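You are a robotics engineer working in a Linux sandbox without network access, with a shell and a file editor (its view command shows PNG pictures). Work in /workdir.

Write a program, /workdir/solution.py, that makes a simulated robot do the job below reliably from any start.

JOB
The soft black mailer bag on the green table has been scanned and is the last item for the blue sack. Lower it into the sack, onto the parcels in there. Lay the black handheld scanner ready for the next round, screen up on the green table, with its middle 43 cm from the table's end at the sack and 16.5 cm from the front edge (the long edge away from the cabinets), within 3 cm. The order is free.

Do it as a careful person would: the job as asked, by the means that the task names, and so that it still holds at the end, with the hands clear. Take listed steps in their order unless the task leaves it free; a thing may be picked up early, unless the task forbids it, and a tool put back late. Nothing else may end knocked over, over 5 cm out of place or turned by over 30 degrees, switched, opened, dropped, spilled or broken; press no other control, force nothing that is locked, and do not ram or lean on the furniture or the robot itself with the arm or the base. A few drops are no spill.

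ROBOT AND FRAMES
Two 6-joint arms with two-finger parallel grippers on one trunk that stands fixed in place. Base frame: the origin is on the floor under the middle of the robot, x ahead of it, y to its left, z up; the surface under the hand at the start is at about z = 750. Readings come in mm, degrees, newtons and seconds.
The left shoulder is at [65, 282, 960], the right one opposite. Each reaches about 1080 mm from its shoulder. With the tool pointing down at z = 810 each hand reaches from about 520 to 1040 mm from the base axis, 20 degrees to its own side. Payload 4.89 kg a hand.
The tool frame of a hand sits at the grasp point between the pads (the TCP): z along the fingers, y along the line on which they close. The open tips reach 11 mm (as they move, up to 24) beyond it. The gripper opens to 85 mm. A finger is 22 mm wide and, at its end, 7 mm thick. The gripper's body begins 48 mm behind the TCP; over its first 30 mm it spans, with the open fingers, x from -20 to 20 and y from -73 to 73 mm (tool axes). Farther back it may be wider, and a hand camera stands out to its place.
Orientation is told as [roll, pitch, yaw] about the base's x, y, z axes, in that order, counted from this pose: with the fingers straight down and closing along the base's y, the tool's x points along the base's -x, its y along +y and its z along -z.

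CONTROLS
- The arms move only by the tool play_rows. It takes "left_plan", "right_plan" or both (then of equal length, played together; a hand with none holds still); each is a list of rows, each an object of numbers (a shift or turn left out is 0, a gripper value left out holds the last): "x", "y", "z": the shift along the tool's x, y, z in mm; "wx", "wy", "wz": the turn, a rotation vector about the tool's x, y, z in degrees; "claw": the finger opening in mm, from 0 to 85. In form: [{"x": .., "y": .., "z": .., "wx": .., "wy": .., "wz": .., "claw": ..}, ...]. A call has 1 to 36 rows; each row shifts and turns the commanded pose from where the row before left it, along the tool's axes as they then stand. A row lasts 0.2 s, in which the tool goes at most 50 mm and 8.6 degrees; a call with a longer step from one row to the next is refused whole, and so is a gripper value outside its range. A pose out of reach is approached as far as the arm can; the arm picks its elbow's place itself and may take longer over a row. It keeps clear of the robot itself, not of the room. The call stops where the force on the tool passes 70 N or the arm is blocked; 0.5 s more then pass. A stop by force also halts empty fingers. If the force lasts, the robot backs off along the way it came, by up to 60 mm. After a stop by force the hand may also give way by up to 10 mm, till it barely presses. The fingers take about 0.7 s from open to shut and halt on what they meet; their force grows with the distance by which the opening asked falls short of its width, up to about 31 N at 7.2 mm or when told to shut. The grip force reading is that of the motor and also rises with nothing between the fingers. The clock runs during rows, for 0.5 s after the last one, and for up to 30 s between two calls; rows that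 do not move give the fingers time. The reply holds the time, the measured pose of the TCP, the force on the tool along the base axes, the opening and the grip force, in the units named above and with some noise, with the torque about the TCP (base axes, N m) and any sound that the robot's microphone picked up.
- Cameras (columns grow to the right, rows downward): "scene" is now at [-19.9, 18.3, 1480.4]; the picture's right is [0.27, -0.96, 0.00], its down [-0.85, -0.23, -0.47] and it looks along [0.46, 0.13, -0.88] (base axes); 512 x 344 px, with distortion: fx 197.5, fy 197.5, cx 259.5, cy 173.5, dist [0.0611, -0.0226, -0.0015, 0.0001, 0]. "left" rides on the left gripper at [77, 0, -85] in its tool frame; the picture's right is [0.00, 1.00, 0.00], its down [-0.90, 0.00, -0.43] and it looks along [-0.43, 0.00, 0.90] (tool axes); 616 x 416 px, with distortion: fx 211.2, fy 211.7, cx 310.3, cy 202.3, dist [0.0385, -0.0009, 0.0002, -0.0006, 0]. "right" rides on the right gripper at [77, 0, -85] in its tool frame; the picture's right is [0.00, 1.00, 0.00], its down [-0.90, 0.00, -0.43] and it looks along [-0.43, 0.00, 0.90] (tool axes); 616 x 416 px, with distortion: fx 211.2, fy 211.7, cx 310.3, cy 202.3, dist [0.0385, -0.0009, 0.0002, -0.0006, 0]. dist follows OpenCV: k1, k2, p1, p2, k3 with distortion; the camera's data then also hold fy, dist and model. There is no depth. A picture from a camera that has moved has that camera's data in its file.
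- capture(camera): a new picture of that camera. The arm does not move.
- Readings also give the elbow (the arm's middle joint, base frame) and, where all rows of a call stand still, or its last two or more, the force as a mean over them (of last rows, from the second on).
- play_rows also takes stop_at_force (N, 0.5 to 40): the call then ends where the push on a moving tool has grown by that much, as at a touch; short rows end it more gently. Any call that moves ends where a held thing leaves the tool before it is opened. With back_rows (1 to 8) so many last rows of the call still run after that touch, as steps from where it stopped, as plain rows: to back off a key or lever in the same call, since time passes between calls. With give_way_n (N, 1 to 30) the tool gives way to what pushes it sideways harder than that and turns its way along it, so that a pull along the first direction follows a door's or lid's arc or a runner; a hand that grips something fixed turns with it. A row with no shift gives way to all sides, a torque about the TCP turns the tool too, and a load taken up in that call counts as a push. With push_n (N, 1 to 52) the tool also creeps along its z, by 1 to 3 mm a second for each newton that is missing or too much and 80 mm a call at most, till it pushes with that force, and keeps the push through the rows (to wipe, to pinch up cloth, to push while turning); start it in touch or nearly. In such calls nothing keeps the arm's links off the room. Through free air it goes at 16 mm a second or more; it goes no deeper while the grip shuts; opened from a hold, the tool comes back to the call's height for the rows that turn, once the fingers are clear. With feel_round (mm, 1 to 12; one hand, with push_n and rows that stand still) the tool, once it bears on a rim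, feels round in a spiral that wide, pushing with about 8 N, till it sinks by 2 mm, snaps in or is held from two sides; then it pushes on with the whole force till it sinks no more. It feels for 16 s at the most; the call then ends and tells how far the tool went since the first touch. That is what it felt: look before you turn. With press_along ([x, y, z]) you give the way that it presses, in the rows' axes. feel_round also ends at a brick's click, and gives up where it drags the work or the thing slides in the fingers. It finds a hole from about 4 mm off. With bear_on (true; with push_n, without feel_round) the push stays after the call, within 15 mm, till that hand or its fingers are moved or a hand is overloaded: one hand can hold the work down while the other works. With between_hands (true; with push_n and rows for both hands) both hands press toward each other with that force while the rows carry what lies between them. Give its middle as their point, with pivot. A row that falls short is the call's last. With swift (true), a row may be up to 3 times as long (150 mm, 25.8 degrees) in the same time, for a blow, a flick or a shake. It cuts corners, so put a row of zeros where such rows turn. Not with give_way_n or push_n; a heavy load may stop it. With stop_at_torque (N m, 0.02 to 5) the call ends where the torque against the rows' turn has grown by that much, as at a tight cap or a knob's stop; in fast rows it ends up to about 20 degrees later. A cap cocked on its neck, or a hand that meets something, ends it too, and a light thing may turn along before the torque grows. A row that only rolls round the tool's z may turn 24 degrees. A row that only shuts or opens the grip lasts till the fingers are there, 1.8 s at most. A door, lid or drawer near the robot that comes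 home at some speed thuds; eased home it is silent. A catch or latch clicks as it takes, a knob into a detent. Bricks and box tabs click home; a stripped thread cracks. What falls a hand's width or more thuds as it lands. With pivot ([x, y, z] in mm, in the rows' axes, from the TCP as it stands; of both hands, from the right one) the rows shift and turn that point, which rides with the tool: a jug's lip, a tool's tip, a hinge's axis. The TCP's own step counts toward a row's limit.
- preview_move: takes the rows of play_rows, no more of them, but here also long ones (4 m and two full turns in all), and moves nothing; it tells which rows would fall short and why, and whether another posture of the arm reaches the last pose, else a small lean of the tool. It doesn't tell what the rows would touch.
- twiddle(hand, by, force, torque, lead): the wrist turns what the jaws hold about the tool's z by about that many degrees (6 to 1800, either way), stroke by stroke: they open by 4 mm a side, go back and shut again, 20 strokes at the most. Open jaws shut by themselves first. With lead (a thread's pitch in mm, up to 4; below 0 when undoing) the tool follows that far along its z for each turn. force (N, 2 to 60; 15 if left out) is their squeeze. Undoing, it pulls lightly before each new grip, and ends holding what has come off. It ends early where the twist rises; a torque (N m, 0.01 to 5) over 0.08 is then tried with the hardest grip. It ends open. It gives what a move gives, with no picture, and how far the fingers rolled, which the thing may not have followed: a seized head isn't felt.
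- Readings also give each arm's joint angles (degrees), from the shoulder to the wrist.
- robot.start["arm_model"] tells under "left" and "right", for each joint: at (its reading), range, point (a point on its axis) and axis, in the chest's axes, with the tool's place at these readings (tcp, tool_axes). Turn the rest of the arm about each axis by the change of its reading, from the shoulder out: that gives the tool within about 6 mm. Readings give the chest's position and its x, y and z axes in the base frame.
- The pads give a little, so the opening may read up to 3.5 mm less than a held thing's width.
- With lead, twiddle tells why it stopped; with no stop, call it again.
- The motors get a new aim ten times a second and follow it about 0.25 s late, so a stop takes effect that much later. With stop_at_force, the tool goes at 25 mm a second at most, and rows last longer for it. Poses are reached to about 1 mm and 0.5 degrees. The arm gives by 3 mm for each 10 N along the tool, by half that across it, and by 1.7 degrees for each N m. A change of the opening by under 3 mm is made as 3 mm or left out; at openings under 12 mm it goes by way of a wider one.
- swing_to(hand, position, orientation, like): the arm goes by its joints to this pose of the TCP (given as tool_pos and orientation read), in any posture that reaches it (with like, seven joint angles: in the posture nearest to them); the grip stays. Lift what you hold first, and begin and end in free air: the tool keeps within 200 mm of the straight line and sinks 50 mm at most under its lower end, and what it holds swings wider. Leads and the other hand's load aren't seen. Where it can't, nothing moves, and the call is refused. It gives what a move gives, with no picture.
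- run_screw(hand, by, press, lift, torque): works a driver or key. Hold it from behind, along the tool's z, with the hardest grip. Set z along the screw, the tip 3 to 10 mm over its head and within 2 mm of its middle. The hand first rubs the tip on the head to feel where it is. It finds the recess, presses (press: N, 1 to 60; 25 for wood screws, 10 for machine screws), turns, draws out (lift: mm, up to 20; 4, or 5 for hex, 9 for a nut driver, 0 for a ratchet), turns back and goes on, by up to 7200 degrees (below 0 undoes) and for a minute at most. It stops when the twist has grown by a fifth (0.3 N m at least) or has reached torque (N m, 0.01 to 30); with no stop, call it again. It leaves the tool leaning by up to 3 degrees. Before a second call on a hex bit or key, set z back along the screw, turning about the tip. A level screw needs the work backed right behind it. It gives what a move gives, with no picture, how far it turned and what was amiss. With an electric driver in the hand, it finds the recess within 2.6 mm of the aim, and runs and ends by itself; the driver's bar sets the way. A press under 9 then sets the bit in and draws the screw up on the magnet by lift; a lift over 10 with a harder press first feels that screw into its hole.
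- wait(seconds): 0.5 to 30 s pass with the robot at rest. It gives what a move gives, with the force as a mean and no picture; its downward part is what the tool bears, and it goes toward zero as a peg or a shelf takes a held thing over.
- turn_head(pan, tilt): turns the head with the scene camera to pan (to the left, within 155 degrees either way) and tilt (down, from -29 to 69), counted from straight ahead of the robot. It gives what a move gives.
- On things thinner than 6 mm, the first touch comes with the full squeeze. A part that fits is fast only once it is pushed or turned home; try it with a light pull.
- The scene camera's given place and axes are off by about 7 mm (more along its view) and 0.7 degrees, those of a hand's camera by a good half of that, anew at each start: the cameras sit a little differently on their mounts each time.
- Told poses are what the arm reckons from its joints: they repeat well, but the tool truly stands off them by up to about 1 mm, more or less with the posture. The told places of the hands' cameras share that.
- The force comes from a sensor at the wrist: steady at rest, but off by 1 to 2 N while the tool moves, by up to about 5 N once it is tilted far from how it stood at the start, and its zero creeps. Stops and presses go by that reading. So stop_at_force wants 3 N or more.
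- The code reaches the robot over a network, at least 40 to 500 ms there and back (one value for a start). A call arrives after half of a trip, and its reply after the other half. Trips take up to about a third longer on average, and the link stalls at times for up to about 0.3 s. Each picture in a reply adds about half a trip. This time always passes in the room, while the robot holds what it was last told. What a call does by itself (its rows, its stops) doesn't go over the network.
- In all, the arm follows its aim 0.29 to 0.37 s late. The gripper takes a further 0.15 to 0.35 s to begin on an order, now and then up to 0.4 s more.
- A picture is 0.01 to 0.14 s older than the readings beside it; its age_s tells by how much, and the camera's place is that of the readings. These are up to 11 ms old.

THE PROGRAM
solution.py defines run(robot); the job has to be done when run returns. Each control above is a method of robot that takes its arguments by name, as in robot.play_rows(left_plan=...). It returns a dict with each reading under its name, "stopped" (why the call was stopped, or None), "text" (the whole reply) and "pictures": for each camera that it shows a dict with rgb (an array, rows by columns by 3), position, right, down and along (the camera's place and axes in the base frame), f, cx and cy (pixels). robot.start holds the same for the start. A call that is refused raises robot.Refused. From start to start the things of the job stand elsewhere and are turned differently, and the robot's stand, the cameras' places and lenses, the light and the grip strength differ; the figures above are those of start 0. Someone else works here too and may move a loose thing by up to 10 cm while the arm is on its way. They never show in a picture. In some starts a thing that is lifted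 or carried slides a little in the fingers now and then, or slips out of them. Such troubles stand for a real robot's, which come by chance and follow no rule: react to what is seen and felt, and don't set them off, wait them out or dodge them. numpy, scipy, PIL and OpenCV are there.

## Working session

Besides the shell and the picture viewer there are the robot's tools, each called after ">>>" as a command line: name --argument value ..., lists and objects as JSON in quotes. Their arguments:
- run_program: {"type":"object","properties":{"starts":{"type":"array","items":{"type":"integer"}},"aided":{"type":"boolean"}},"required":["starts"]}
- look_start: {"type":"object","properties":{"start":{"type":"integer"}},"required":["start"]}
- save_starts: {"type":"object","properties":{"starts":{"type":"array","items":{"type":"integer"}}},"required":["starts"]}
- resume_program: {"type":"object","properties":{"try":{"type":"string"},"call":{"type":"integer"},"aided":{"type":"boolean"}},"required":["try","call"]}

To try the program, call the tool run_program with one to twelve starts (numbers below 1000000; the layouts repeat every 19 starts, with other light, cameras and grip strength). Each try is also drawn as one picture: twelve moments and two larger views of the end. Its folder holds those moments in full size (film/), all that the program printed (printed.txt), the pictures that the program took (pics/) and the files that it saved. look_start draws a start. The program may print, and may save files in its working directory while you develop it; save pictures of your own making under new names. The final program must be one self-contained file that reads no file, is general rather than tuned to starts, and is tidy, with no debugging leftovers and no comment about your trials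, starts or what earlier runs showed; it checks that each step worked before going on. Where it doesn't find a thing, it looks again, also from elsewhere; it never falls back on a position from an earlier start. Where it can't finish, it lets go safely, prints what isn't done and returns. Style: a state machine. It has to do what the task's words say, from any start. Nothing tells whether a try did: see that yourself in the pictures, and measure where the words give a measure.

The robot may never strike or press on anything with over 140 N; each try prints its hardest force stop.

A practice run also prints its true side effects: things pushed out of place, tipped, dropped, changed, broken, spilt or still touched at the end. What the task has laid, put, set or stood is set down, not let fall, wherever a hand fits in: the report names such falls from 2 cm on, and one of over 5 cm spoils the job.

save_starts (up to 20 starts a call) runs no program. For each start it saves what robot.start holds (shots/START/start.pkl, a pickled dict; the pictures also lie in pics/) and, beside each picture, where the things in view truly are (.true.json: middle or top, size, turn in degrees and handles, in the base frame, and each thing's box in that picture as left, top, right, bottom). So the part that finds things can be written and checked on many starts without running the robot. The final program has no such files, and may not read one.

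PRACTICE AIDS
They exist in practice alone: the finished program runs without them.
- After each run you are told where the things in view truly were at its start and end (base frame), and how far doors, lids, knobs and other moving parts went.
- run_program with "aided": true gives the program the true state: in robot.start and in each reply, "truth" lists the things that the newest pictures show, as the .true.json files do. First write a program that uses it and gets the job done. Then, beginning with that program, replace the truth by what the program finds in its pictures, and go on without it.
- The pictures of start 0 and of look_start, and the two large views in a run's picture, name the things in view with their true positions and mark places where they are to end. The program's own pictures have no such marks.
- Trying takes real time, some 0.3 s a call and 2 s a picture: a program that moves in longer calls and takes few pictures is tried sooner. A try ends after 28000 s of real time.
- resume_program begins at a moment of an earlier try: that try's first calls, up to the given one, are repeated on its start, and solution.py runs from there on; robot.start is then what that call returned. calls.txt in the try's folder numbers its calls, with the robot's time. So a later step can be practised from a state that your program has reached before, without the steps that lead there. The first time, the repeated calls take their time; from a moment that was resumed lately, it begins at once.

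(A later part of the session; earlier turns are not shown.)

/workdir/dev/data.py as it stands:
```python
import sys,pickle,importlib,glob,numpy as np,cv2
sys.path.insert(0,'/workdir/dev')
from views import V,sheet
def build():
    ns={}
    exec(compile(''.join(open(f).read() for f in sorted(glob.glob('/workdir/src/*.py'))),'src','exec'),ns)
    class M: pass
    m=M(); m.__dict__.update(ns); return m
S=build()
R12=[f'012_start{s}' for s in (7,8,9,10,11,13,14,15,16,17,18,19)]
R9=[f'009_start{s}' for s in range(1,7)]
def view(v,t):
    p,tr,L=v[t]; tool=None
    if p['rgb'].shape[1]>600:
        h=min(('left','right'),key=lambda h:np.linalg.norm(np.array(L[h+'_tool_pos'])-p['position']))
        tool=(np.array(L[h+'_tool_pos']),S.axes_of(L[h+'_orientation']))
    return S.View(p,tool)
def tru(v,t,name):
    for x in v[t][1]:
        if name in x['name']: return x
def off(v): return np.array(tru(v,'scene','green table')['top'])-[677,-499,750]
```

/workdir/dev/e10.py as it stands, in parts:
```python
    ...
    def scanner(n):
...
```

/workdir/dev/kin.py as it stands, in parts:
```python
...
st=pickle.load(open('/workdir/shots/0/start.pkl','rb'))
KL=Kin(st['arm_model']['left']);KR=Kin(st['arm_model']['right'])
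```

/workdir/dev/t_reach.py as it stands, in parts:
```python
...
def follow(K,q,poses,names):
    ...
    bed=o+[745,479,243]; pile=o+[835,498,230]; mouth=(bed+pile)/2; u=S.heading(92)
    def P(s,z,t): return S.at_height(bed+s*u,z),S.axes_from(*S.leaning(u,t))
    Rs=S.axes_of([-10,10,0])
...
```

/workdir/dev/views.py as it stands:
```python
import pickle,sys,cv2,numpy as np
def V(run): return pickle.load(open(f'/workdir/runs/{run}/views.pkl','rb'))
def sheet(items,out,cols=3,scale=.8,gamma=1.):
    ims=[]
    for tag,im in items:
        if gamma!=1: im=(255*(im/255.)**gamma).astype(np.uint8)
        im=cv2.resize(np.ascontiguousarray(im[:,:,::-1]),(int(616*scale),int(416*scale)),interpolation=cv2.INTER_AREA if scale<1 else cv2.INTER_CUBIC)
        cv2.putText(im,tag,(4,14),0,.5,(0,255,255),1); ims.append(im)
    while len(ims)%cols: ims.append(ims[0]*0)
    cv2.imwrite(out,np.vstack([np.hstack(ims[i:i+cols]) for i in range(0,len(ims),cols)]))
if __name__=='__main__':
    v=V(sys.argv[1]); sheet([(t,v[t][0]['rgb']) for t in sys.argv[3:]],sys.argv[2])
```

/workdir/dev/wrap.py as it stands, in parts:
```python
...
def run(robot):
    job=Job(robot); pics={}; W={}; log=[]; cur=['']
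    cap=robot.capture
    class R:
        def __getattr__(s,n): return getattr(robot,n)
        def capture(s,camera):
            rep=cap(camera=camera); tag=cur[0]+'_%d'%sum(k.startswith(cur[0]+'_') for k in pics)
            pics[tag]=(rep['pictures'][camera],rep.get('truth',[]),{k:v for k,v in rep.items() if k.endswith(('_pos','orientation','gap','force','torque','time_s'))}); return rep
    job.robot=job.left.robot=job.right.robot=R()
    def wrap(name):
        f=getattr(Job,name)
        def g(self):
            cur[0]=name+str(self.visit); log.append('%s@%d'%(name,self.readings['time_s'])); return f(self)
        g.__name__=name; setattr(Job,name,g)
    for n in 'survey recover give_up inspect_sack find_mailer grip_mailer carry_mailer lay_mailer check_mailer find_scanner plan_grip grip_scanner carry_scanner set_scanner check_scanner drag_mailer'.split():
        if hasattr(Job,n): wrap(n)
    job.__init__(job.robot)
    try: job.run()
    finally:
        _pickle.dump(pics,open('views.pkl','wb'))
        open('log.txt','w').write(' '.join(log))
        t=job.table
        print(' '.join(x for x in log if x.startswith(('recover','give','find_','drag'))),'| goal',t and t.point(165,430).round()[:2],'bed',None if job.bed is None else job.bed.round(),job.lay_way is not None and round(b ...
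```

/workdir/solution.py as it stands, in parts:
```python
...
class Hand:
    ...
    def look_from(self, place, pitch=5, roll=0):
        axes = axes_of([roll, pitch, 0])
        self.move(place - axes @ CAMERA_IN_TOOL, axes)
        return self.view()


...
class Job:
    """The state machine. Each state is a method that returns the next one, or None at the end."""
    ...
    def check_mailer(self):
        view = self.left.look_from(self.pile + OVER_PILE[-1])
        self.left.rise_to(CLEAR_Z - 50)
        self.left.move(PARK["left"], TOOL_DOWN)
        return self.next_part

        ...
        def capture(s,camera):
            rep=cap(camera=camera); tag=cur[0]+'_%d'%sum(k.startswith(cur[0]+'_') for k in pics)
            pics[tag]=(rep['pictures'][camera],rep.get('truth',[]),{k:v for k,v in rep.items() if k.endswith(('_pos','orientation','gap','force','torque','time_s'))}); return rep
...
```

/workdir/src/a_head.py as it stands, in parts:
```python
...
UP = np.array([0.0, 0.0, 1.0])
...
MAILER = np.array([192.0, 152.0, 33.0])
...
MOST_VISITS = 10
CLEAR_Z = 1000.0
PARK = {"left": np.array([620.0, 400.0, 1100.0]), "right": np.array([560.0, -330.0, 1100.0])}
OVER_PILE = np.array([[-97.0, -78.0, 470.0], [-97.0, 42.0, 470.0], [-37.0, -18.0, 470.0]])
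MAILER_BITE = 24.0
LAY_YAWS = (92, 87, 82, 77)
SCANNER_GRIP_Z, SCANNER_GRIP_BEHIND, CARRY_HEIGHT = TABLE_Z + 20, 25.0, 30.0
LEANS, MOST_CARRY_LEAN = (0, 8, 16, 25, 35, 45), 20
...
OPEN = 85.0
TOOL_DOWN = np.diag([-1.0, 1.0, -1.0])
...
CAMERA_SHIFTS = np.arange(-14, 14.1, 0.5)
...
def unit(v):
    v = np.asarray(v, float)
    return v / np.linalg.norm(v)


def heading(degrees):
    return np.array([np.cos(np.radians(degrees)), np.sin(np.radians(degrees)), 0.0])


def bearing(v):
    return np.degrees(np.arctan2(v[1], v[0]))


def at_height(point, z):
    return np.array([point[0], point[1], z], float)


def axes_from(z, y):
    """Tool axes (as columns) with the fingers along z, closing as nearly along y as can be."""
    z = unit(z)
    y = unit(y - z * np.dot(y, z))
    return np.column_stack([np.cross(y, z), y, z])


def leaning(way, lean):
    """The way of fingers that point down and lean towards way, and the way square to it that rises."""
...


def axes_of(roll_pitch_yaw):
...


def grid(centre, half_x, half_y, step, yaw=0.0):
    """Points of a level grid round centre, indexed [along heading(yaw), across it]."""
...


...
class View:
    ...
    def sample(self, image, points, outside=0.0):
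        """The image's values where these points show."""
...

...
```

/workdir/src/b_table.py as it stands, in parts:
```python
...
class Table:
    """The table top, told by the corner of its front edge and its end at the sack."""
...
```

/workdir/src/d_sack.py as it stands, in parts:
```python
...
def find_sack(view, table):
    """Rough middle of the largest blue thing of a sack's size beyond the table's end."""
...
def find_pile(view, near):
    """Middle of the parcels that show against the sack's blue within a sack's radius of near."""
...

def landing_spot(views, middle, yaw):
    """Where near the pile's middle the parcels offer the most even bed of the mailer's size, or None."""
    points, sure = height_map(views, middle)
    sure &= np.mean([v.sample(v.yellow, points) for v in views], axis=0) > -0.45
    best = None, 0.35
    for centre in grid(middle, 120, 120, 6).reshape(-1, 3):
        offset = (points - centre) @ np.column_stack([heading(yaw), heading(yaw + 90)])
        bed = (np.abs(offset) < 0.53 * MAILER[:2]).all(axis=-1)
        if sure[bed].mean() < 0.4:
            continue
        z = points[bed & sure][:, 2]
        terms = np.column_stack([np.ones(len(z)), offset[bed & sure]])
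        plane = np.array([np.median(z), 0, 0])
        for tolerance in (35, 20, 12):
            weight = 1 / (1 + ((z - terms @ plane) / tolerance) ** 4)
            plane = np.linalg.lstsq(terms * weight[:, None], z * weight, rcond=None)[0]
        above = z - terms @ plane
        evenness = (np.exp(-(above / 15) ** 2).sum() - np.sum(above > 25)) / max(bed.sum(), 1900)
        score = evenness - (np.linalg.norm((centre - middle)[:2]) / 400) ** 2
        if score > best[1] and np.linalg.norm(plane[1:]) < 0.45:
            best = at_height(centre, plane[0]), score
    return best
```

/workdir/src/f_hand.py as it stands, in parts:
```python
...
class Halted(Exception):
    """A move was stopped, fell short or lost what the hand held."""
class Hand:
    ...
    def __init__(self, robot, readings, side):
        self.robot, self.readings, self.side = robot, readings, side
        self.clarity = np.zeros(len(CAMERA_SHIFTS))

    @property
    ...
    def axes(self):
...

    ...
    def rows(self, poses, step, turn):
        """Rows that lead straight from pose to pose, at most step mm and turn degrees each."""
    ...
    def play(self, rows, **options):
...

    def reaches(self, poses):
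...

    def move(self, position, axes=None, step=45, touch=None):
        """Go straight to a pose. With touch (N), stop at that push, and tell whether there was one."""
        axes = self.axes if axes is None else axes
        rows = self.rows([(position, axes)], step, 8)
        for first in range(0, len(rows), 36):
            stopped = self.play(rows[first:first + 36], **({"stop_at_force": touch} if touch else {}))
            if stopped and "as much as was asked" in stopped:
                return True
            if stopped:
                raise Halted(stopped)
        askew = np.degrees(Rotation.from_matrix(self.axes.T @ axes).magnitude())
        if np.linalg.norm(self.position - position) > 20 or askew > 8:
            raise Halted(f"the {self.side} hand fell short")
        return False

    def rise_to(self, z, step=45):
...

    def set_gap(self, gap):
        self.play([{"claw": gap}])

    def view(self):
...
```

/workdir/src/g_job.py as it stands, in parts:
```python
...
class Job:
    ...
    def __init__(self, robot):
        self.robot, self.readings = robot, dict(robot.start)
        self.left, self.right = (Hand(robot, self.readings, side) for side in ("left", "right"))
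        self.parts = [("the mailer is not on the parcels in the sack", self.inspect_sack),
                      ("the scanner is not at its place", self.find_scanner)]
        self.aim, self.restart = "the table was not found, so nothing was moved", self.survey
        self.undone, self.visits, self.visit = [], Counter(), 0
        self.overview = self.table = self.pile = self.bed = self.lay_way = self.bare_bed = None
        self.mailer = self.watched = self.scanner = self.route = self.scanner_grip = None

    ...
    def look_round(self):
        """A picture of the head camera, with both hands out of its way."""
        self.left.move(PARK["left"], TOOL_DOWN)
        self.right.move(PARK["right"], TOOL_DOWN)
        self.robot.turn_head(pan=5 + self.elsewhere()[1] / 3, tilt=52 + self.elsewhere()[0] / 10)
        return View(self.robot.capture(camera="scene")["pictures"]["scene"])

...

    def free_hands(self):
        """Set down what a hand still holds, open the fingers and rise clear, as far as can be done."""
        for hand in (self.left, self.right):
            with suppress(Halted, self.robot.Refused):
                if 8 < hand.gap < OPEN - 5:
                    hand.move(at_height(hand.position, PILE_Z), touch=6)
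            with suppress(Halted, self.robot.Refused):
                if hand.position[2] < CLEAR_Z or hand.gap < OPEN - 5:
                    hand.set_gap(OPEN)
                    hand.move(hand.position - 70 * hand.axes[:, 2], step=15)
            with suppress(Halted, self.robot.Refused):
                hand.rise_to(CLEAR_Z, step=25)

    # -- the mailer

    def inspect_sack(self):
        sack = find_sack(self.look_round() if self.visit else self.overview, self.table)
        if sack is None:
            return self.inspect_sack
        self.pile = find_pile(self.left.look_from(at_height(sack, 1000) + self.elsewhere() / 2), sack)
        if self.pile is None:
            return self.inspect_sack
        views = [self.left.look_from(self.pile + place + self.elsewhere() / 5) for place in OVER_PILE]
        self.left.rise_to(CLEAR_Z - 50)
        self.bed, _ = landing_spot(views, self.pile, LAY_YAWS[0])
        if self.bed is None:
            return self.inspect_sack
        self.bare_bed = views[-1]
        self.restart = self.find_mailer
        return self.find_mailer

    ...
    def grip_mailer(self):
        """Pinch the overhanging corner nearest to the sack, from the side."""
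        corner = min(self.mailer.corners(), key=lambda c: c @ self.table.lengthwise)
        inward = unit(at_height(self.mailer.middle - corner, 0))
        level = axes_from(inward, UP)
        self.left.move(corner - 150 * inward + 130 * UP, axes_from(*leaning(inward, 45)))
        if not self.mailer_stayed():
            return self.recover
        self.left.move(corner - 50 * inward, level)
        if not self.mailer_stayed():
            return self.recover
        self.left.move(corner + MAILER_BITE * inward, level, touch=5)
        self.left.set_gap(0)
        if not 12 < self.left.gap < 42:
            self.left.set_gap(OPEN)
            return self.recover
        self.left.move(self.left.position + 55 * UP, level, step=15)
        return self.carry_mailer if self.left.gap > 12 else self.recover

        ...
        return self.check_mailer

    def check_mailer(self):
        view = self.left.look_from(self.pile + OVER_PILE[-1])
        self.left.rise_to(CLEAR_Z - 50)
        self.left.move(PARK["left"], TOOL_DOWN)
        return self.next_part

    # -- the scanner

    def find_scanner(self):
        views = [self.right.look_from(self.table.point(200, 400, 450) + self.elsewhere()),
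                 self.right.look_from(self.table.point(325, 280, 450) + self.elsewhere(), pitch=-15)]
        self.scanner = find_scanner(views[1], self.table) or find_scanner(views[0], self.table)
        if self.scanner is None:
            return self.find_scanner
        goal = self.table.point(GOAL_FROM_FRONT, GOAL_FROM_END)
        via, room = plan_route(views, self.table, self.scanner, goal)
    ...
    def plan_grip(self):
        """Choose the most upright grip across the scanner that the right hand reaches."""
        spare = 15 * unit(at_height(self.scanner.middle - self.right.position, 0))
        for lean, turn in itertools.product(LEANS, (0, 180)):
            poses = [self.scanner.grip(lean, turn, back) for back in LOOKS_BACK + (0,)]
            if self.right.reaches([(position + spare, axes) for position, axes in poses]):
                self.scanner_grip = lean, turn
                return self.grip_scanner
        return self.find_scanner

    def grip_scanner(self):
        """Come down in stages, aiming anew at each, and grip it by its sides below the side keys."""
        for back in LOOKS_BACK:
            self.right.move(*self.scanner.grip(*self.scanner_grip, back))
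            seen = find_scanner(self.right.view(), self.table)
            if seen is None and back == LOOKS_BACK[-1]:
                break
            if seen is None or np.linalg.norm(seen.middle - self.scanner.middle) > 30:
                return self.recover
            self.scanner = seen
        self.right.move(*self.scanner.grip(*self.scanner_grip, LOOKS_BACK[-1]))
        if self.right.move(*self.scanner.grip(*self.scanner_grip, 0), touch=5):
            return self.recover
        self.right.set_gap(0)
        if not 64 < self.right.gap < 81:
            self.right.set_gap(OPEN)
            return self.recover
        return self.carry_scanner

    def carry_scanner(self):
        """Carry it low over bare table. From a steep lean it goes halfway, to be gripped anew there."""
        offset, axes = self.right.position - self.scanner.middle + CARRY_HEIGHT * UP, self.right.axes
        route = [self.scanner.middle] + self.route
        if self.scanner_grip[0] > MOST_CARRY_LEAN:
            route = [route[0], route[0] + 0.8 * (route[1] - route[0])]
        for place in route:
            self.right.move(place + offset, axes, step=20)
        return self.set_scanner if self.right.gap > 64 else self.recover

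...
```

View /workdir/pics/a.png

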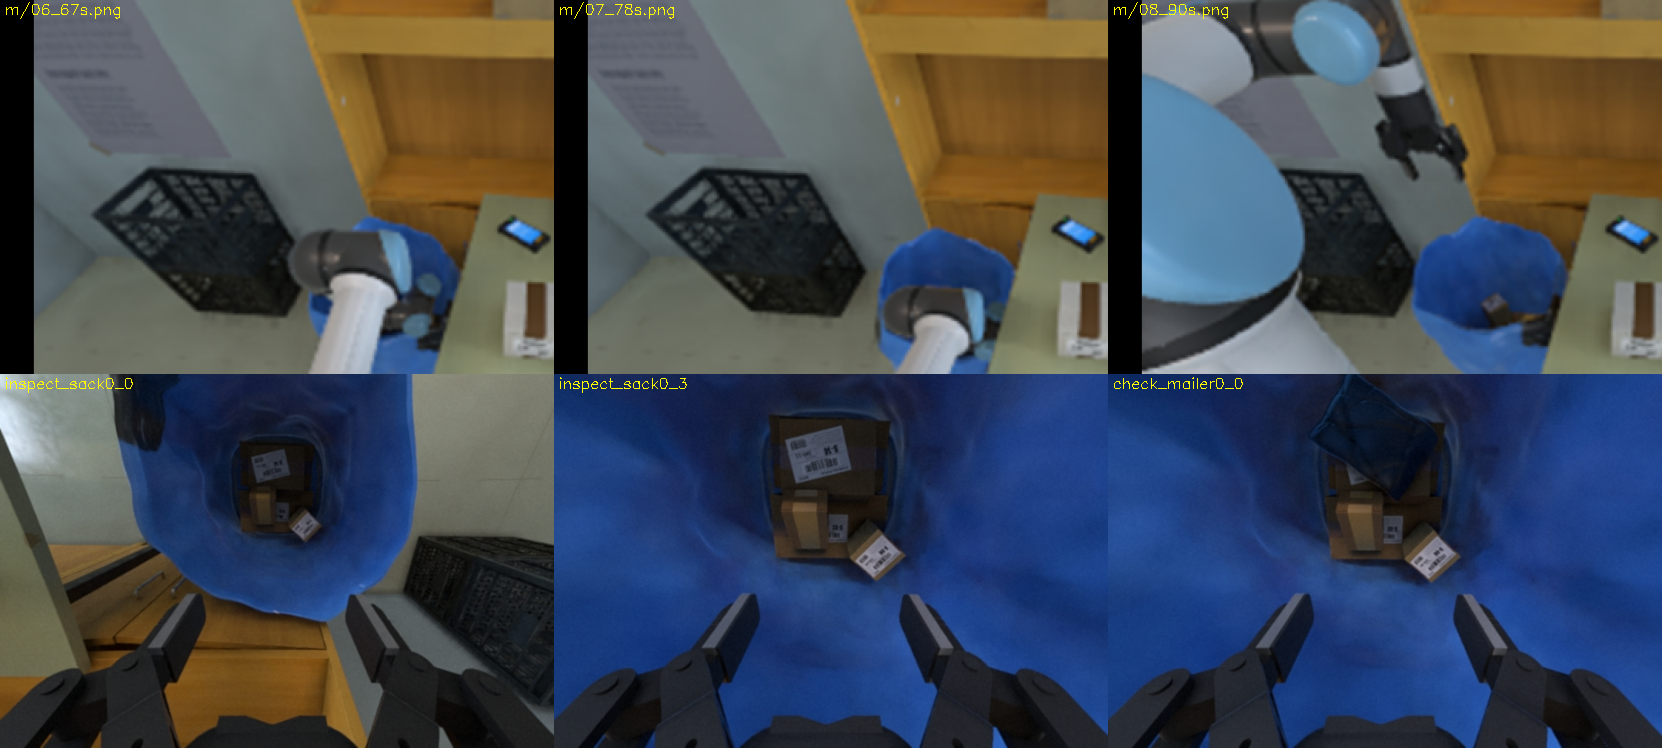

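```bash
cd /workdir; python3 - <<'E'
s=open('src/d_sack.py').read()
s=s.replace('''def landing_spot(views, middle, yaw):
    """Where near the pile's middle the parcels offer the most even bed of the mailer's size, or None."""
''','''class Bed:
    """An even place on the parcels: its middle, and how much it rises for each mm along x and y."""

    def __init__(self, middle, slope):
        self.middle, self.slope = middle, slope

    def points(self, half, step):
        points = grid(self.middle, half, half, step)
        return points + ((points - self.middle) @ self.slope)[..., None] * UP

    def hand_pose(self, along, height, tilt):
        """The pose of a hand so far along the way of laying and so high over the bed, tilted along that way."""
        way = heading(LAY_YAW)
        across = self.slope - way * (self.slope @ way)
        uphill = across * min(1, MOST_LAY_SLOPE / max(np.linalg.norm(across), 1e-6))
        frame = Rotation.from_rotvec(np.cross(uphill, UP)).as_matrix()
        position = self.middle + LAY_UPHILL * uphill + frame @ (along * way + height * UP)
        return position, frame @ axes_from(*leaning(way, tilt))


def find_bed(views, middle):
    """The most even place of the mailer's size on the parcels near the pile's middle, or None."""
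''')
s=s.replace('''        offset = (points - centre) @ np.column_stack([heading(yaw), heading(yaw + 90)])
''','''        offset = (points - centre) @ frame
''').replace('''    best = None, 0.35
    for centre''','''    frame = np.column_stack([heading(LAY_YAW), heading(LAY_YAW + 90)])
    best = None, 0.35
    for centre''').replace('''            best = at_height(centre, plane[0]), score
    return best
''','''            best = Bed(at_height(centre, plane[0]), frame @ plane[1:]), score
    return best[0]
''')
open('src/d_sack.py','w').write(s)
s=open('src/a_head.py').read()
s=s.replace("LAY_YAWS = (92, 87, 82, 77)\n","LAY_YAW, MOST_LAY_SLOPE, LAY_UPHILL = 92.0, 0.2, 100.0\n")
open('src/a_head.py','w').write(s)
E
cat > dev/t_sack.py <<'E'
import sys,time; sys.path.insert(0,'dev')
from data import *
for r in R12+['019_start0','019_start12']:
    v=V(r); new=r[:3]>'018'
    tg=['survey0_0','inspect_sack0_0']+['inspect_sack0_%d'%k for k in (1,2,3)] if new else ['scene','sack','in0','in1','in2']
    o=np.array(tru(v,tg[0],'green table')['top'])-[677,-499,750]; T=S.Table(o+[338,205,750],-4)
    a=S.find_sack(view(v,tg[0]),T); b=S.find_pile(view(v,tg[1]),a)
    vs=[view(v,t) for t in tg[2:]]
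    B=S.find_bed(vs,b)
    print(r,(a-o).round()[:2],(b-o).round()[:2],'|',(B.middle-o).round(),B.slope.round(2),(B.hand_pose(0,0,0)[0]-o).round(),B.hand_pose(0,0,0)[1][:,2].round(2))
E
python3 dev/t_sack.py
```

```text
012_start7 [824. 512.] [836. 499.] | [740. 487. 245.] [ 0.35 -0.03  0.  ] [760. 487. 245.] [ 0.2   0.01 -0.98]
012_start8 [797. 505.] [827. 492.] | [731. 468. 241.] [ 0.34 -0.04  0.  ] [751. 469. 241.] [ 0.2   0.01 -0.98]
012_start9 [773. 502.] [826. 497.] | [730. 473. 236.] [ 0.37 -0.03  0.  ] [750. 474. 236.] [ 0.2   0.01 -0.98]
012_start10 [780. 462.] [826. 497.] | [736. 473. 243.] [ 0.38 -0.    0.  ] [756. 474. 243.] [ 0.2   0.01 -0.98]
012_start11 [808. 489.] [822. 496.] | [738. 472. 242.] [ 0.38 -0.03  0.  ] [758. 473. 242.] [ 0.2   0.01 -0.98]
012_start13 [771. 477.] [824. 496.] | [740. 484. 239.] [ 0.38 -0.03  0.  ] [760. 485. 239.] [ 0.2   0.01 -0.98]
012_start14 [810. 491.] [831. 503.] | [735. 479. 246.] [ 0.35 -0.03  0.  ] [755. 480. 246.] [ 0.2   0.01 -0.98]
012_start15 [801. 485.] [811. 498.] | [727. 474. 245.] [ 0.35 -0.01  0.  ] [747. 475. 245.] [ 0.2   0.01 -0.98]
012_start16 [762. 496.] [827. 502.] | [743. 478. 254.] [ 0.4  -0.01  0.  ] [763. 479. 254.] [ 0.2   0.01 -0.98]
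012_start17 [775. 477.] [822. 503.] | [738. 485. 242.] [ 0.37 -0.02  0.  ] [758. 486. 242.] [ 0.2   0.01 -0.98]
012_start18 [799. 491.] [831. 492.] | [735. 468. 236.] [ 0.38 -0.04  0.  ] [755. 468. 236.] [ 0.2   0.01 -0.98]
012_start19 [811. 496.] [832. 505.] | [736. 481. 244.] [ 0.39 -0.03  0.  ] [756. 482. 244.] [ 0.2   0.01 -0.98]Traceback (most recent call last):
  File "/workdir/dev/t_sack.py", line 7, in <module>
    a=S.find_sack(view(v,tg[0]),T); b=S.find_pile(view(v,tg[1]),a)
                                                  ~~~~^^^^^^^^^
  File "/workdir/dev/data.py", line 15, in view
    h=min(('left','right'),key=lambda h:np.linalg.norm(np.array(L[h+'_tool_pos'])-p['position']))
  File "/workdir/dev/data.py", line 15, in <lambda>
    h=min(('left','right'),key=lambda h:np.linalg.norm(np.array(L[h+'_tool_pos'])-p['position']))
                                                                ~^^^^^^^^^^^^^^^
KeyError: 'left_tool_pos'
```

```bash
cd /workdir; python3 - <<'E'
s=open('src/f_hand.py').read()
s=s.replace('''        self.clarity = np.zeros(len(CAMERA_SHIFTS))
''','''        self.posture = readings[side + "_joint angles"]
        self.clarity = np.zeros(len(CAMERA_SHIFTS))
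        self.trail = []
''')
s=s.replace('''        rows = self.rows([(position, axes)], step, 8)
''','''        rows = self.rows([(position, axes)], step, 8)
        self.trail.append((self.position, self.axes))
''')
s=s.replace('''    def set_gap(self, gap):
        self.play([{"claw": gap}])
''','''    def park(self):
        place = PARK[self.side]
        if self.reaches([(place, TOOL_DOWN)]):
            self.move(place, TOOL_DOWN)
        else:
            self.readings.update(self.robot.swing_to(hand=self.side, position=place.tolist(),
                                                     orientation=[0, 0, 0], like=self.posture))

    def open(self, gap=OPEN):
        self.play([{"claw": gap}])
        self.gripping = False

    def shut(self):
        self.play([{"claw": 0}])
        self.gripping, self.trail = True, []

    def holds(self, thickness):
        return self.gripping and abs(self.gap - thickness) < 14

    def put_back(self):
        """Retrace the way since the grip, down to where the held thing was taken from."""
        trail, self.trail = self.trail, []
        for pose in reversed(trail):
            with suppress(Halted):
                self.move(*pose, step=20, touch=8 if pose is trail[0] else None)
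''').replace("        self.trail = []\n\n    @property","        self.gripping, self.trail = False, []\n\n    @property")
open('src/f_hand.py','w').write(s)

s=open('src/g_job.py').read()
s=s.replace('''        self.left.move(PARK["left"], TOOL_DOWN)
        self.right.move(PARK["right"], TOOL_DOWN)
''','''        self.left.park()
        self.right.park()
''')
i=s.index('    def free_hands'); j=s.index('    # -- the mailer')
s=s[:i]+'''    def free_hands(self):
        """Put back what a hand still holds, then open the fingers and draw them clear."""
        for hand, thickness in ((self.left, MAILER_GAP), (self.right, SCANNER_GAP)):
            with suppress(self.robot.Refused):
                if hand.holds(thickness):
                    hand.put_back()
                hand.open()
                with suppress(Halted):
                    if hand.position[2] < CLEAR_Z - 60:
                        hand.move(hand.position - 80 * hand.axes[:, 2], step=15)
                with suppress(Halted):
                    hand.rise_to(CLEAR_Z, step=25)
                with suppress(Halted):
                    hand.park()

'''+s[j:]
s=s.replace("self.bed, _ = landing_spot(views, self.pile, LAY_YAWS[0])","self.bed = find_bed(views, self.pile)")
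s=s.replace(" = self.lay_way","")
i=s.index('        self.left.set_gap(0)'); j=s.index('    def check_mailer')
s=s[:i]+'''        self.left.shut()
        if self.left.holds(MAILER_GAP):
            self.left.move(self.left.position + 55 * UP, level, step=15)
        return self.carry_mailer if self.left.holds(MAILER_GAP) else self.recover

    def carry_mailer(self):
        """Draw it level off the table, let it hang over the sack, turn its top to the way of laying, lower it."""
        inward = unit(at_height(self.left.axes[:, 2], 0))
        self.left.move(self.left.position - 300 * inward, step=25)
        for yaw in (bearing(inward), 180, LAY_YAW):
            self.left.move(at_height(self.bed.middle, 900), axes_from(-UP, heading(yaw)), step=25)
        self.restart = self.check_mailer
        self.left.move(*self.bed.hand_pose(-10, 440, 15), step=25)
        self.left.move(*self.bed.hand_pose(-15, 240, 35), step=15)
        return self.lay_mailer if self.left.holds(MAILER_GAP) else self.recover

    def lay_mailer(self):
        """Touch down with the far corner, draw back till the bag lies, then slide the fingers off it."""
        hand, pose = self.left, self.bed.hand_pose
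        if not hand.move(*pose(-15, 130, 35), touch=3):
            raise Halted("the mailer met nothing in the sack")
        touch = self.bed.height_of(hand.position)
        hand.move(*pose(-45, touch - 40, 40), step=8)
        hand.move(*pose(-80, touch - 100, 38), step=8)
        hand.open(60)
        hand.move(*pose(-98, touch - 165, 22), step=8, touch=4)
        low = self.bed.height_of(hand.position)
        hand.open()
        hand.move(*pose(-115, low + 5, 20), step=8)
        hand.move(*pose(-115, low + 90, 10), step=15)
        hand.move(*pose(-50, touch + 100, 0), step=25)
        return self.check_mailer

'''+s[j:]
s=s.replace('''        self.left.move(PARK["left"], TOOL_DOWN)
        return self.next_part''','''        self.left.park()
        return self.next_part''')
s=s.replace('''        self.right.set_gap(0)
        if not 64 < self.right.gap < 81:
            self.right.set_gap(OPEN)
            return self.recover
        return self.carry_scanner
''','''        self.right.shut()
        return self.carry_scanner if self.right.holds(SCANNER_GAP) else self.recover
''').replace("self.right.gap > 64","self.right.holds(SCANNER_GAP)").replace("self.right.set_gap(OPEN)","self.right.open()")
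open('src/g_job.py','w').write(s)

s=open('src/a_head.py').read()
s=s.replace("MAILER_BITE = 24.0\n","MAILER_BITE, MAILER_GAP, SCANNER_GAP = 24.0, 26.0, 70.0\n")
open('src/a_head.py','w').write(s)

s=open('src/d_sack.py').read()
i=s.index('class Bed'); j=s.index('def find_bed')
s=s[:i]+'''class Bed:
    """An even place on the parcels: its middle, and how much it rises for each mm along x and y.

    The mailer is laid along LAY_YAW, leaning with the slope across that way, and a little uphill.
    """

    def __init__(self, middle, slope):
        self.middle, self.slope = middle, slope
        across = heading(LAY_YAW + 90)
        uphill = across * np.clip(slope @ across, -MOST_LAY_SLOPE, MOST_LAY_SLOPE)
        self.origin = middle + LAY_UPHILL * uphill
        self.frame = Rotation.from_rotvec(np.cross(uphill, UP)).as_matrix()

    def points(self, half, step):
        points = grid(self.middle, half, half, step)
        return points + ((points - self.middle) @ self.slope)[..., None] * UP

    def height_of(self, point):
        return (point - self.origin) @ self.frame[:, 2]

    def hand_pose(self, along, height, tilt):
        """The pose of a hand so far along the way of laying and so high over the bed, tilted along that way."""
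        way = heading(LAY_YAW)
        return self.origin + self.frame @ (along * way + height * UP), self.frame @ axes_from(*leaning(way, tilt))


'''+s[j:]
open('src/d_sack.py','w').write(s)

s=open('dev/wrap.py').read()
s=s.replace("for k,v in rep.items() if k.endswith","for k,v in job.readings.items() if k.endswith").replace("job.bed.round(),job.lay_way is not None and round(bearing(job.lay_way))","job.bed.middle.round()")
open('dev/wrap.py','w').write(s)
s=open('dev/t_reach.py').read()
i=s.index("    def P(s,z,t)"); 
s=s[:i]+'''    P=S.Bed(bed,np.array([.36,0,0])).hand_pose
    Rs=S.axes_of([-10,10,0])
    poses=[(o+[579,149,1130]-Rs@S.CAMERA_IN_TOOL,Rs),(c-150*d+130*S.UP,S.axes_from(*S.leaning(d,45))),(c-50*d,L),(c+24*d,L),(c+24*d+55*S.UP,L),
      (c-276*d+55*S.UP,L),(S.at_height(bed,900),S.axes_from(-S.UP,d)),(S.at_height(bed,900),S.axes_from(-S.UP,S.heading(180))),(S.at_height(bed,900),S.axes_from(-S.UP,u)),
      P(-10,440,15),P(-15,240,35),P(-15,130,35),P(-45,150,40),P(-80,90,38),P(-98,25,22),P(-115,40,20),P(-115,125,10),P(-50,290,0)]
    print(o,follow(KL,np.array(st['left_joint angles']),poses,'side via pre grip lift w1 w2 t180 t92 in1 in2 touch a b c d e f'.split())[1])
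'''
open('dev/t_reach.py','w').write(s)
E
python3 dev/t_reach.py; sed -n 14,30p runs/019_start12/calls.txt | tr '\n' ';'; sed -n 30,36p runs/019_start12/calls.txt| tr '\n' ';'
```

```text
[0. 0. 0.] side:74j3 via:38j6 pre:41j6 grip:62j1 lift:65j1 w1:50j3 w2:36j6 t180:41j6 t92:79j3 in1:54j3 in2:32j1 touch:16j1 a:17j1 b:9j1 c:4j1 d:5j1 e:10j1 f:24j1
[ 50. -50.   0.] side:60j3 via:33j6 pre:35j6 grip:56j1 lift:59j1 w1:34j3 w2:31j6 t180:36j6 t92:73j3 in1:61j1 in2:30j1 touch:14j1 a:14j1 b:5j1 c:0j1!41 d:0j1!8 e:6j1 f:21j1
[50. 50.  0.] side:68j3 via:42j6 pre:45j6 grip:57j1 lift:61j1 w1:24j3 w2:27j3 t180:43j6 t92:71j3 in1:61j1 in2:29j1 touch:13j1 a:14j1 b:5j1 c:0j1!18 d:1j1 e:7j1 f:22j1
[-50.  50.   0.] side:74j3 via:44j6 pre:47j6 grip:67j3 lift:68j3 w1:58j1 w2:42j6 t180:46j6 t92:71j3 in1:46j3 in2:32j1 touch:17j1 a:18j1 b:11j1 c:6j1 d:8j1 e:12j1 f:25j1
[-50. -50.   0.] side:75j3 via:34j6 pre:36j6 grip:66j1 lift:69j1 w1:60j1 w2:33j6 t180:38j6 t92:69j3 in1:46j3 in2:33j1 touch:18j1 a:19j1 b:12j1 c:7j1 d:8j1 e:12j1 f:25j1
14 19.4 s capture;15 21.7 s play_rows;16 22.0 s capture;17 24.8 s play_rows;18 27.2 s play_rows;19 27.4 s capture;20 30.9 s play_rows;21 31.1 s capture;22 33.1 s play_rows;23 33.3 s capture;24 38.5 s play_rows;25 38.8 s capture;26 41.2 s play_rows;27 41.4 s capture;28 45.4 s play_rows;29 48.4 s play_rows;30 50.1 s play_rows;30 50.1 s play_rows;31 54.3 s play_rows;32 62.6 s play_rows;33 64.5 s play_rows;34 65.5 s play_rows;35 68.6 s play_rows;36 69.9 s play_rows;
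```

```bash
cd /workdir; cat > dev/e15.py <<'E'


def run(robot):
    job=Job(robot); L=job.left
    o=np.round((L.position-[562,69,929])/50)*50; o[2]=0
    job.bed=Bed(o+[736+DX,477,243],np.array([.36,-.02,0])); job.pile=o+[827,498,230]; L.gripping=True
    def say(tag):
        rep=robot.capture(camera='left')
        for t in rep['truth']:
            if 'mailer' in t['name']:
                cs=np.array(t['corners'])-o
                print(tag,np.round(L.position-o).astype(int),np.round(job.readings['left_orientation']).astype(int),'F',job.readings['left_contact_force'],'q1',job.readings['left_joint angles'][1],'m',(np.array(t['centre'])-o).astype(int),cs[cs[:,1].argmin()].astype(int),cs[cs[:,1].argmax()].astype(int))
    job.carry_mailer()
    mv=L.move
    def move(*a,**k):
        r=mv(*a,**k); say(('T' if r else '-')+'%.0f'%np.linalg.norm(L.position-a[0])); return r
    L.move=move
    job.lay_mailer(); L.move=mv
    job.check_mailer()
E
(cat src/*.py; echo DX=6; cat dev/e15.py) > solution.py
```

```text
(no output)
```

>>> resume_program --try "019_start12" --call 30 --aided true

```text
start 12: the program ran to its end; ended at 101 s after 27 calls; force stops 0; side effects: none; picture: runs/020_start12/film.png
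truly, at the start (base frame, mm): black mailer bag middle [569.0, -71.0, 874.0]; blue sack middle [865.0, 426.0, 321.0]; handheld scanner middle [1028.0, -10.0, 760.0], turned -37.0 degrees; green table top [727.0, -549.0, 750.0], turned -94.0 degrees; held parcel middle [570.0, -80.0, 804.0], turned -90.0 degrees
truly, at the end (base frame, mm): black mailer bag middle [790.0, 421.0, 263.0]; blue sack middle [863.0, 426.0, 320.0]; handheld scanner middle [1028.0, -10.0, 760.0], turned -37.0 degrees; green table top [727.0, -549.0, 750.0], turned -94.0 degrees; held parcel middle [570.0, -80.0, 804.0], turned -90.0 degrees
truly, parts that move: left cabinet left door turns from 0 (shut) to 100 (open) degrees: 4.6 at the start, 4.6 to 4.6 on the way, 4.6 at the end; front scan key slides from 0 (shut) to 1 (open) mm: -0 at the start, -0 to -0 on the way, -0 at the end
T65 [724 461 434] [ 35 -11   2] F [-1.5, -1.6, -3.1] q1 88.6 m [737 511 351] [700 445 442] [761 569 274]
-1 [732 432 396] [ 40 -12   2] F [-2.1, -0.9, -3.3] q1 96.2 m [742 500 327] [733 413 402] [748 590 250]
-1 [747 397 337] [ 39 -12   2] F [-2.9, 1.2, -0.7] q1 106.4 m [750 478 289] [747 379 343] [744 592 257]
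T13 [757 381 285] [ 24 -11   2] F [-2.8, -0.5, -0.7] q1 110.9 m [743 471 264] [751 350 278] [731 590 260]
-1 [757 362 290] [ 20 -11   2] F [-0.7, 0.8, -2.2] q1 108.6 m [742 471 263] [753 347 267] [729 591 260]
-1 [739 362 373] [ 10 -12   2] F [-0.1, 0.3, -0.7] q1 92.2 m [739 471 263] [750 347 267] [727 591 259]
-1 [706 426 532] [  0 -11   2] F [-0.4, 0.7, 0.1] q1 68.6 m [740 471 263] [750 347 267] [728 591 259]
```

```bash
cd /workdir; cat > dev/t_laid.py <<'E'
import sys,time; sys.path.insert(0,'dev')
from data import *
for r in R12:
    v=V(r); o=off(v); B=S.Bed(o+[736,477,243],np.array([.36,-.02,0]))
    a,b=view(v,'in2'),view(v,'laid'); P=B.points(60,5)+25*S.UP
    ya,yb=a.sample(a.yellow,P),b.sample(b.yellow,P)
    m=tru(v,'laid','mailer')
    print(r,(np.array(m['centre'])-o).astype(int),np.percentile(ya,[10,50,90]).round(2),np.percentile(yb,[10,50,90]).round(2),np.mean(ya-yb>.25).round(2),np.mean((ya-yb>.25)&(yb<-.3)).round(2))
E
python3 dev/t_laid.py
```

```text
012_start7 [712 415 254] [-0.21 -0.15  0.24] [-0.75 -0.57 -0.09] 0.77 0.73
012_start8 [707 414 252] [-0.19 -0.12  0.22] [-0.71 -0.51  0.18] 0.67 0.63
012_start9 [707 413 252] [-0.22 -0.18  0.18] [-0.66 -0.52  0.11] 0.67 0.64
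012_start10 [705 416 252] [-0.2  -0.13  0.22] [-0.73 -0.47  0.15] 0.63 0.6
012_start11 [712 417 254] [-0.22 -0.17  0.17] [-0.78 -0.55  0.  ] 0.73 0.69
012_start13 [808 263  98] [-0.17 -0.12  0.22] [-0.17 -0.12  0.21] 0.0 0.0
012_start14 [732 474 261] [-0.15 -0.12  0.27] [-0.55 -0.46 -0.26] 0.88 0.8
012_start15 [705 410 251] [-0.16 -0.1   0.28] [-0.66 -0.43  0.26] 0.56 0.53
012_start16 [714 420 254] [-0.17 -0.13  0.25] [-0.64 -0.52 -0.11] 0.8 0.73
012_start17 [701 405 250] [-0.19 -0.14  0.26] [-0.73 -0.5   0.2 ] 0.58 0.56
012_start18 [728 471 259] [-0.19 -0.1   0.22] [-0.57 -0.5  -0.34] 0.92 0.87
012_start19 [707 411 252] [-0.16 -0.12  0.27] [-0.66 -0.49  0.14] 0.69 0.66
```

```bash
cd /workdir; python3 - <<'E'
s=open('src/g_job.py').read()
i=s.index('    def check_mailer'); j=s.index('    # -- the scanner')
s=s[:i]+'''    def check_mailer(self):
        """The glossy mailer mirrors the sack, so the bed turns blue where it lies."""
        points = self.bed.points(60, 5) + MAILER[2] * UP
        before = self.bare_bed.sample(self.bare_bed.yellow, points)
        for place in OVER_PILE[::-1]:
            view = self.left.look_from(self.pile + place)
            laid = np.mean(before - view.sample(view.yellow, points) > 0.25) > 0.4
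            if laid:
                break
        self.left.rise_to(CLEAR_Z - 50)
        self.left.park()
        self.restart = self.find_mailer
        return self.next_part if laid else self.find_mailer

'''+s[j:]
s=s.replace("spare = 15 * unit(at_height(self.scanner.middle - self.right.position, 0))","spare = 15 * unit(at_height(self.scanner.middle - RIGHT_SHOULDER, 0))")
open('src/g_job.py','w').write(s)
s=open('src/a_head.py').read()
s=s.replace("CLEAR_Z = 1000.0\n","CLEAR_Z = 1000.0\nRIGHT_SHOULDER = np.array([65.0, -282.0, 960.0])\n")
open('src/a_head.py','w').write(s)
E
cat src/*.py dev/wrap.py > solution.py
cat > dev/score.py <<'E'
import sys,re,glob,os
# summary of truth from views.pkl (aided runs)
sys.path.insert(0,'/workdir/dev')
from data import *
for d in sorted(glob.glob('/workdir/runs/%s_*'%sys.argv[1])):
    v=V(os.path.basename(d)); W={}
    for t in v:
        for x in v[t][1]: W[x['name']]=x
    o=np.array(W['green table']['top'])-[677,-499,750]
    print(os.path.basename(d),o[:2],'mailer',(np.array(W['black mailer bag']['centre'])-o).astype(int),'scanner err',(np.array(W['handheld scanner']['centre'])-o-[473,-235,760]).astype(int))
E
```

```text
(no output)
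```

>>> run_program --starts '[23,24,26,29,33,35]' --aided true

```text
start 23: the program ran to its end; ended at 214 s after 218 calls; force stops 0; side effects: none; picture: runs/021_start23/film.png
truly, at the start (base frame, mm): black mailer bag middle [519.0, 29.0, 874.0]; blue sack middle [815.0, 526.0, 321.0]; handheld scanner middle [987.0, 101.0, 760.0], turned -37.0 degrees; green table top [677.0, -449.0, 750.0], turned -94.0 degrees; held parcel middle [520.0, 20.0, 804.0], turned -90.0 degrees
truly, at the end (base frame, mm): black mailer bag middle [738.0, 526.0, 262.0]; blue sack middle [814.0, 526.0, 320.0]; handheld scanner middle [987.0, 101.0, 760.0], turned -37.0 degrees; green table top [677.0, -449.0, 750.0], turned -94.0 degrees; long parcel middle [711.0, -483.0, 787.0], turned -52.0 degrees; big parcel middle [708.0, -688.0, 988.0], turned -66.0 degrees; tall parcel middle [891.0, -372.0, 843.0], turned -45.0 degrees
truly, parts that move: left scan key slides from 0 (shut) to 1 (open) mm: -0 at the start, -0 to -0 on the way, -0 at the end; left cabinet left door turns from 0 (shut) to 100 (open) degrees: 4.6 at the start, 4.6 to 4.6 on the way, 4.6 at the end; front scan key slides from 0 (shut) to 1 (open) mm: -0 at the start, -0 to -0 on the way, -0 at the end
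Not done: the scanner is not at its place
find_mailer@28 find_scanner@107 find_scanner@111 find_scanner@121 find_scanner@131 find_scanner@140 find_scanner@150 find_scanner@160 find_scanner@170 find_scanner@180 find_scanner@191 give_up@201 | goal [ 472. -183.] bed [733. 528. 243.] grip None

start 24: the program ran to its end; ended at 125 s after 76 calls; force stops 0; side effects: none; picture: runs/021_start24/film.png
truly, at the start (base frame, mm): black mailer bag middle [519.0, -71.0, 874.0]; blue sack middle [815.0, 426.0, 321.0]; handheld scanner middle [896.0, 51.0, 760.0], turned -37.0 degrees; green table top [677.0, -549.0, 750.0], turned -94.0 degrees; held parcel middle [520.0, -80.0, 804.0], turned -90.0 degrees; tall parcel middle [891.0, -472.0, 843.0], turned -45.0 degrees; long parcel middle [711.0, -583.0, 787.0], turned -52.0 degrees; left scan key middle [873.0, 83.0, 760.0], slid to -0.0 (shut 0.0, open 1.0)
truly, at the end (base frame, mm): black mailer bag middle [724.0, 432.0, 258.0]; blue sack middle [813.0, 426.0, 320.0]; handheld scanner middle [481.0, -295.0, 760.0], turned -36.0 degrees; green table top [677.0, -549.0, 750.0], turned -94.0 degrees; front scan key middle [446.0, -342.0, 770.0], slid to -0.0 (shut 0.0, open 1.0); held parcel middle [520.0, -80.0, 804.0], turned -90.0 degrees; long parcel middle [711.0, -583.0, 787.0], turned -52.0 degrees
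truly, parts that move: left scan key slides from 0 (shut) to 1 (open) mm: -0 at the start, -0 to -0 on the way, -0 at the end; front scan key slides from 0 (shut) to 1 (open) mm: -0 at the start, -0 to -0 on the way, -0 at the end; left cabinet left door turns from 0 (shut) to 100 (open) degrees: 4.6 at the start, 4.6 to 4.6 on the way, 4.6 at the end; right scan key slides from 0 (shut) to 1 (open) mm: -0 at the start, -0 to -0 on the way, -0 at the end; scanner power key slides from 0 (shut) to 1 (open) mm: -0 at the start, -0 to -0 on the way, -0 at the end
Done.
find_mailer@22 find_scanner@90 | goal [ 479. -296.] bed [724. 433. 233.] grip (8, 0)

start 26: the program ran to its end; ended at 133 s after 74 calls; force stops 0; side effects: none; picture: runs/021_start26/film.png
truly, at the start (base frame, mm): black mailer bag middle [469.0, 29.0, 874.0]; blue sack middle [765.0, 526.0, 321.0]; handheld scanner middle [714.0, 127.0, 760.0], turned -37.0 degrees; green table top [627.0, -449.0, 750.0], turned -94.0 degrees; front scan key middle [679.0, 79.0, 770.0], slid to -0.0 (shut 0.0, open 1.0); held parcel middle [470.0, 20.0, 804.0], turned -90.0 degrees; left scan key middle [691.0, 159.0, 760.0], slid to -0.0 (shut 0.0, open 1.0); tall parcel middle [841.0, -372.0, 843.0], turned -45.0 degrees; orange-taped parcel middle [951.0, -161.0, 765.0], turned -87.0 degrees
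truly, at the end (base frame, mm): black mailer bag middle [662.0, 529.0, 254.0]; blue sack middle [765.0, 526.0, 320.0]; handheld scanner middle [412.0, -190.0, 760.0], turned -36.0 degrees; green table top [627.0, -449.0, 750.0], turned -94.0 degrees; front scan key middle [377.0, -237.0, 770.0], slid to -0.0 (shut 0.0, open 1.0); held parcel middle [470.0, 20.0, 804.0], turned -90.0 degrees; long parcel middle [661.0, -483.0, 787.0], turned -52.0 degrees
truly, parts that move: front scan key slides from 0 (shut) to 1 (open) mm: -0 at the start, -0 to -0 on the way, -0 at the end; left scan key slides from 0 (shut) to 1 (open) mm: -0 at the start, -0 to -0 on the way, -0 at the end; left cabinet left door turns from 0 (shut) to 100 (open) degrees: 4.6 at the start, 4.6 to 4.6 on the way, 4.6 at the end; right scan key slides from 0 (shut) to 1 (open) mm: -0 at the start, -0 to -0 on the way, -0 at the end; scanner power key slides from 0 (shut) to 1 (open) mm: -0 at the start, -0 to -0 on the way, -0 at the end
Done.
find_mailer@26 find_scanner@99 | goal [ 417. -183.] bed [676. 531. 236.] grip (0, 0)

start 29: the program ran to its end; ended at 155 s after 98 calls; force stops 0; side effects: none; picture: runs/021_start29/film.png
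truly, at the start (base frame, mm): black mailer bag middle [569.0, -71.0, 874.0]; blue sack middle [865.0, 426.0, 321.0]; handheld scanner middle [884.0, -196.0, 760.0], turned -37.0 degrees; green table top [727.0, -549.0, 750.0], turned -94.0 degrees; held parcel middle [570.0, -80.0, 804.0], turned -90.0 degrees; front scan key middle [849.0, -244.0, 770.0], slid to -0.0 (shut 0.0, open 1.0); left scan key middle [861.0, -164.0, 760.0], slid to -0.0 (shut 0.0, open 1.0); tall parcel middle [941.0, -472.0, 843.0], turned -45.0 degrees; long parcel middle [761.0, -583.0, 787.0], turned -52.0 degrees
truly, at the end (base frame, mm): black mailer bag middle [759.0, 422.0, 253.0]; blue sack middle [863.0, 426.0, 320.0]; handheld scanner middle [520.0, -283.0, 760.0], turned -36.0 degrees; green table top [727.0, -549.0, 750.0], turned -94.0 degrees; front scan key middle [485.0, -330.0, 770.0], slid to -0.0 (shut 0.0, open 1.0); held parcel middle [570.0, -80.0, 804.0], turned -90.0 degrees; long parcel middle [761.0, -583.0, 787.0], turned -52.0 degrees
truly, parts that move: front scan key slides from 0 (shut) to 1 (open) mm: -0 at the start, -0 to -0 on the way, -0 at the end; left scan key slides from 0 (shut) to 1 (open) mm: -0 at the start, -0 to -0 on the way, -0 at the end; left cabinet left door turns from 0 (shut) to 100 (open) degrees: 4.6 at the start, 4.6 to 4.6 on the way, 4.6 at the end; right scan key slides from 0 (shut) to 1 (open) mm: -0 at the start, -0 to -0 on the way, -0 at the end; scanner power key slides from 0 (shut) to 1 (open) mm: -0 at the start, -0 to -0 on the way, -0 at the end
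carry_scanner: stopped in row 6 (right hand): the held thing left the tool; the commanded pose is now the measured one
Done.
find_mailer@22 find_scanner@91 recover@111 find_scanner@123 | goal [ 518. -283.] bed [778. 427. 243.] grip (0, 0)

start 33: the program ran to its end; ended at 187 s after 102 calls; force stops 0; side effects: none; picture: runs/021_start33/film.png
truly, at the start (base frame, mm): black mailer bag middle [569.0, 29.0, 874.0]; blue sack middle [865.0, 526.0, 321.0]; handheld scanner middle [833.0, -132.0, 760.0], turned -37.0 degrees; green table top [727.0, -449.0, 750.0], turned -94.0 degrees; held parcel middle [570.0, 20.0, 804.0], turned -90.0 degrees; front scan key middle [798.0, -180.0, 770.0], slid to -0.0 (shut 0.0, open 1.0); left scan key middle [810.0, -100.0, 760.0], slid to -0.0 (shut 0.0, open 1.0)
truly, at the end (base frame, mm): black mailer bag middle [790.0, 515.0, 263.0]; blue sack middle [864.0, 526.0, 320.0]; handheld scanner middle [526.0, -189.0, 760.0], turned -35.0 degrees; green table top [727.0, -449.0, 750.0], turned -94.0 degrees; front scan key middle [492.0, -238.0, 770.0], slid to -0.0 (shut 0.0, open 1.0); held parcel middle [570.0, 20.0, 804.0], turned -90.0 degrees; long parcel middle [761.0, -483.0, 787.0], turned -52.0 degrees
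truly, parts that move: front scan key slides from 0 (shut) to 1 (open) mm: -0 at the start, -0 to -0 on the way, -0 at the end; left scan key slides from 0 (shut) to 1 (open) mm: -0 at the start, -0 to -0 on the way, -0 at the end; left cabinet left door turns from 0 (shut) to 100 (open) degrees: 4.6 at the start, 4.6 to 4.6 on the way, 4.6 at the end; right scan key slides from 0 (shut) to 1 (open) mm: -0 at the start, -0 to -0 on the way, -0 at the end; scanner power key slides from 0 (shut) to 1 (open) mm: -0 at the start, -0 to -0 on the way, -0 at the end
lay_mailer: stopped in row 9 (left hand): the arm was blocked (upper arm on something outside); the commanded pose is now the measured one
carry_scanner: stopped in row 9 (right hand): the held thing left the tool; the commanded pose is now the measured one
Done.
find_mailer@27 recover@87 find_scanner@113 recover@136 find_scanner@150 | goal [ 524. -189.] bed [781. 518. 239.] grip (0, 0)

start 35: the program ran to its end; ended at 123 s after 74 calls; force stops 0; side effects: none; picture: runs/021_start35/film.png
truly, at the start (base frame, mm): black mailer bag middle [519.0, 29.0, 874.0]; blue sack middle [815.0, 526.0, 321.0]; handheld scanner middle [802.0, 147.0, 760.0], turned -37.0 degrees; green table top [677.0, -449.0, 750.0], turned -94.0 degrees; held parcel middle [520.0, 20.0, 804.0], turned -90.0 degrees
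truly, at the end (base frame, mm): black mailer bag middle [734.0, 532.0, 261.0]; blue sack middle [814.0, 526.0, 320.0]; handheld scanner middle [467.0, -188.0, 760.0], turned -37.0 degrees; green table top [677.0, -449.0, 750.0], turned -94.0 degrees; front scan key middle [432.0, -235.0, 770.0], slid to -0.0 (shut 0.0, open 1.0); held parcel middle [520.0, 20.0, 804.0], turned -90.0 degrees; long parcel middle [711.0, -483.0, 787.0], turned -52.0 degrees
truly, parts that move: front scan key slides from 0 (shut) to 1 (open) mm: -0 at the start, -0 to -0 on the way, -0 at the end; left cabinet left door turns from 0 (shut) to 100 (open) degrees: 4.6 at the start, 4.6 to 4.6 on the way, 4.6 at the end; left scan key slides from 0 (shut) to 1 (open) mm: -0 at the start, -0 to -0 on the way, -0 at the end; right scan key slides from 0 (shut) to 1 (open) mm: -0 at the start, -0 to -0 on the way, -0 at the end; scanner power key slides from 0 (shut) to 1 (open) mm: -0 at the start, -0 to -0 on the way, -0 at the end
Done.
find_mailer@21 find_scanner@91 | goal [ 470. -186.] bed [737. 533. 243.] grip (0, 0)
```

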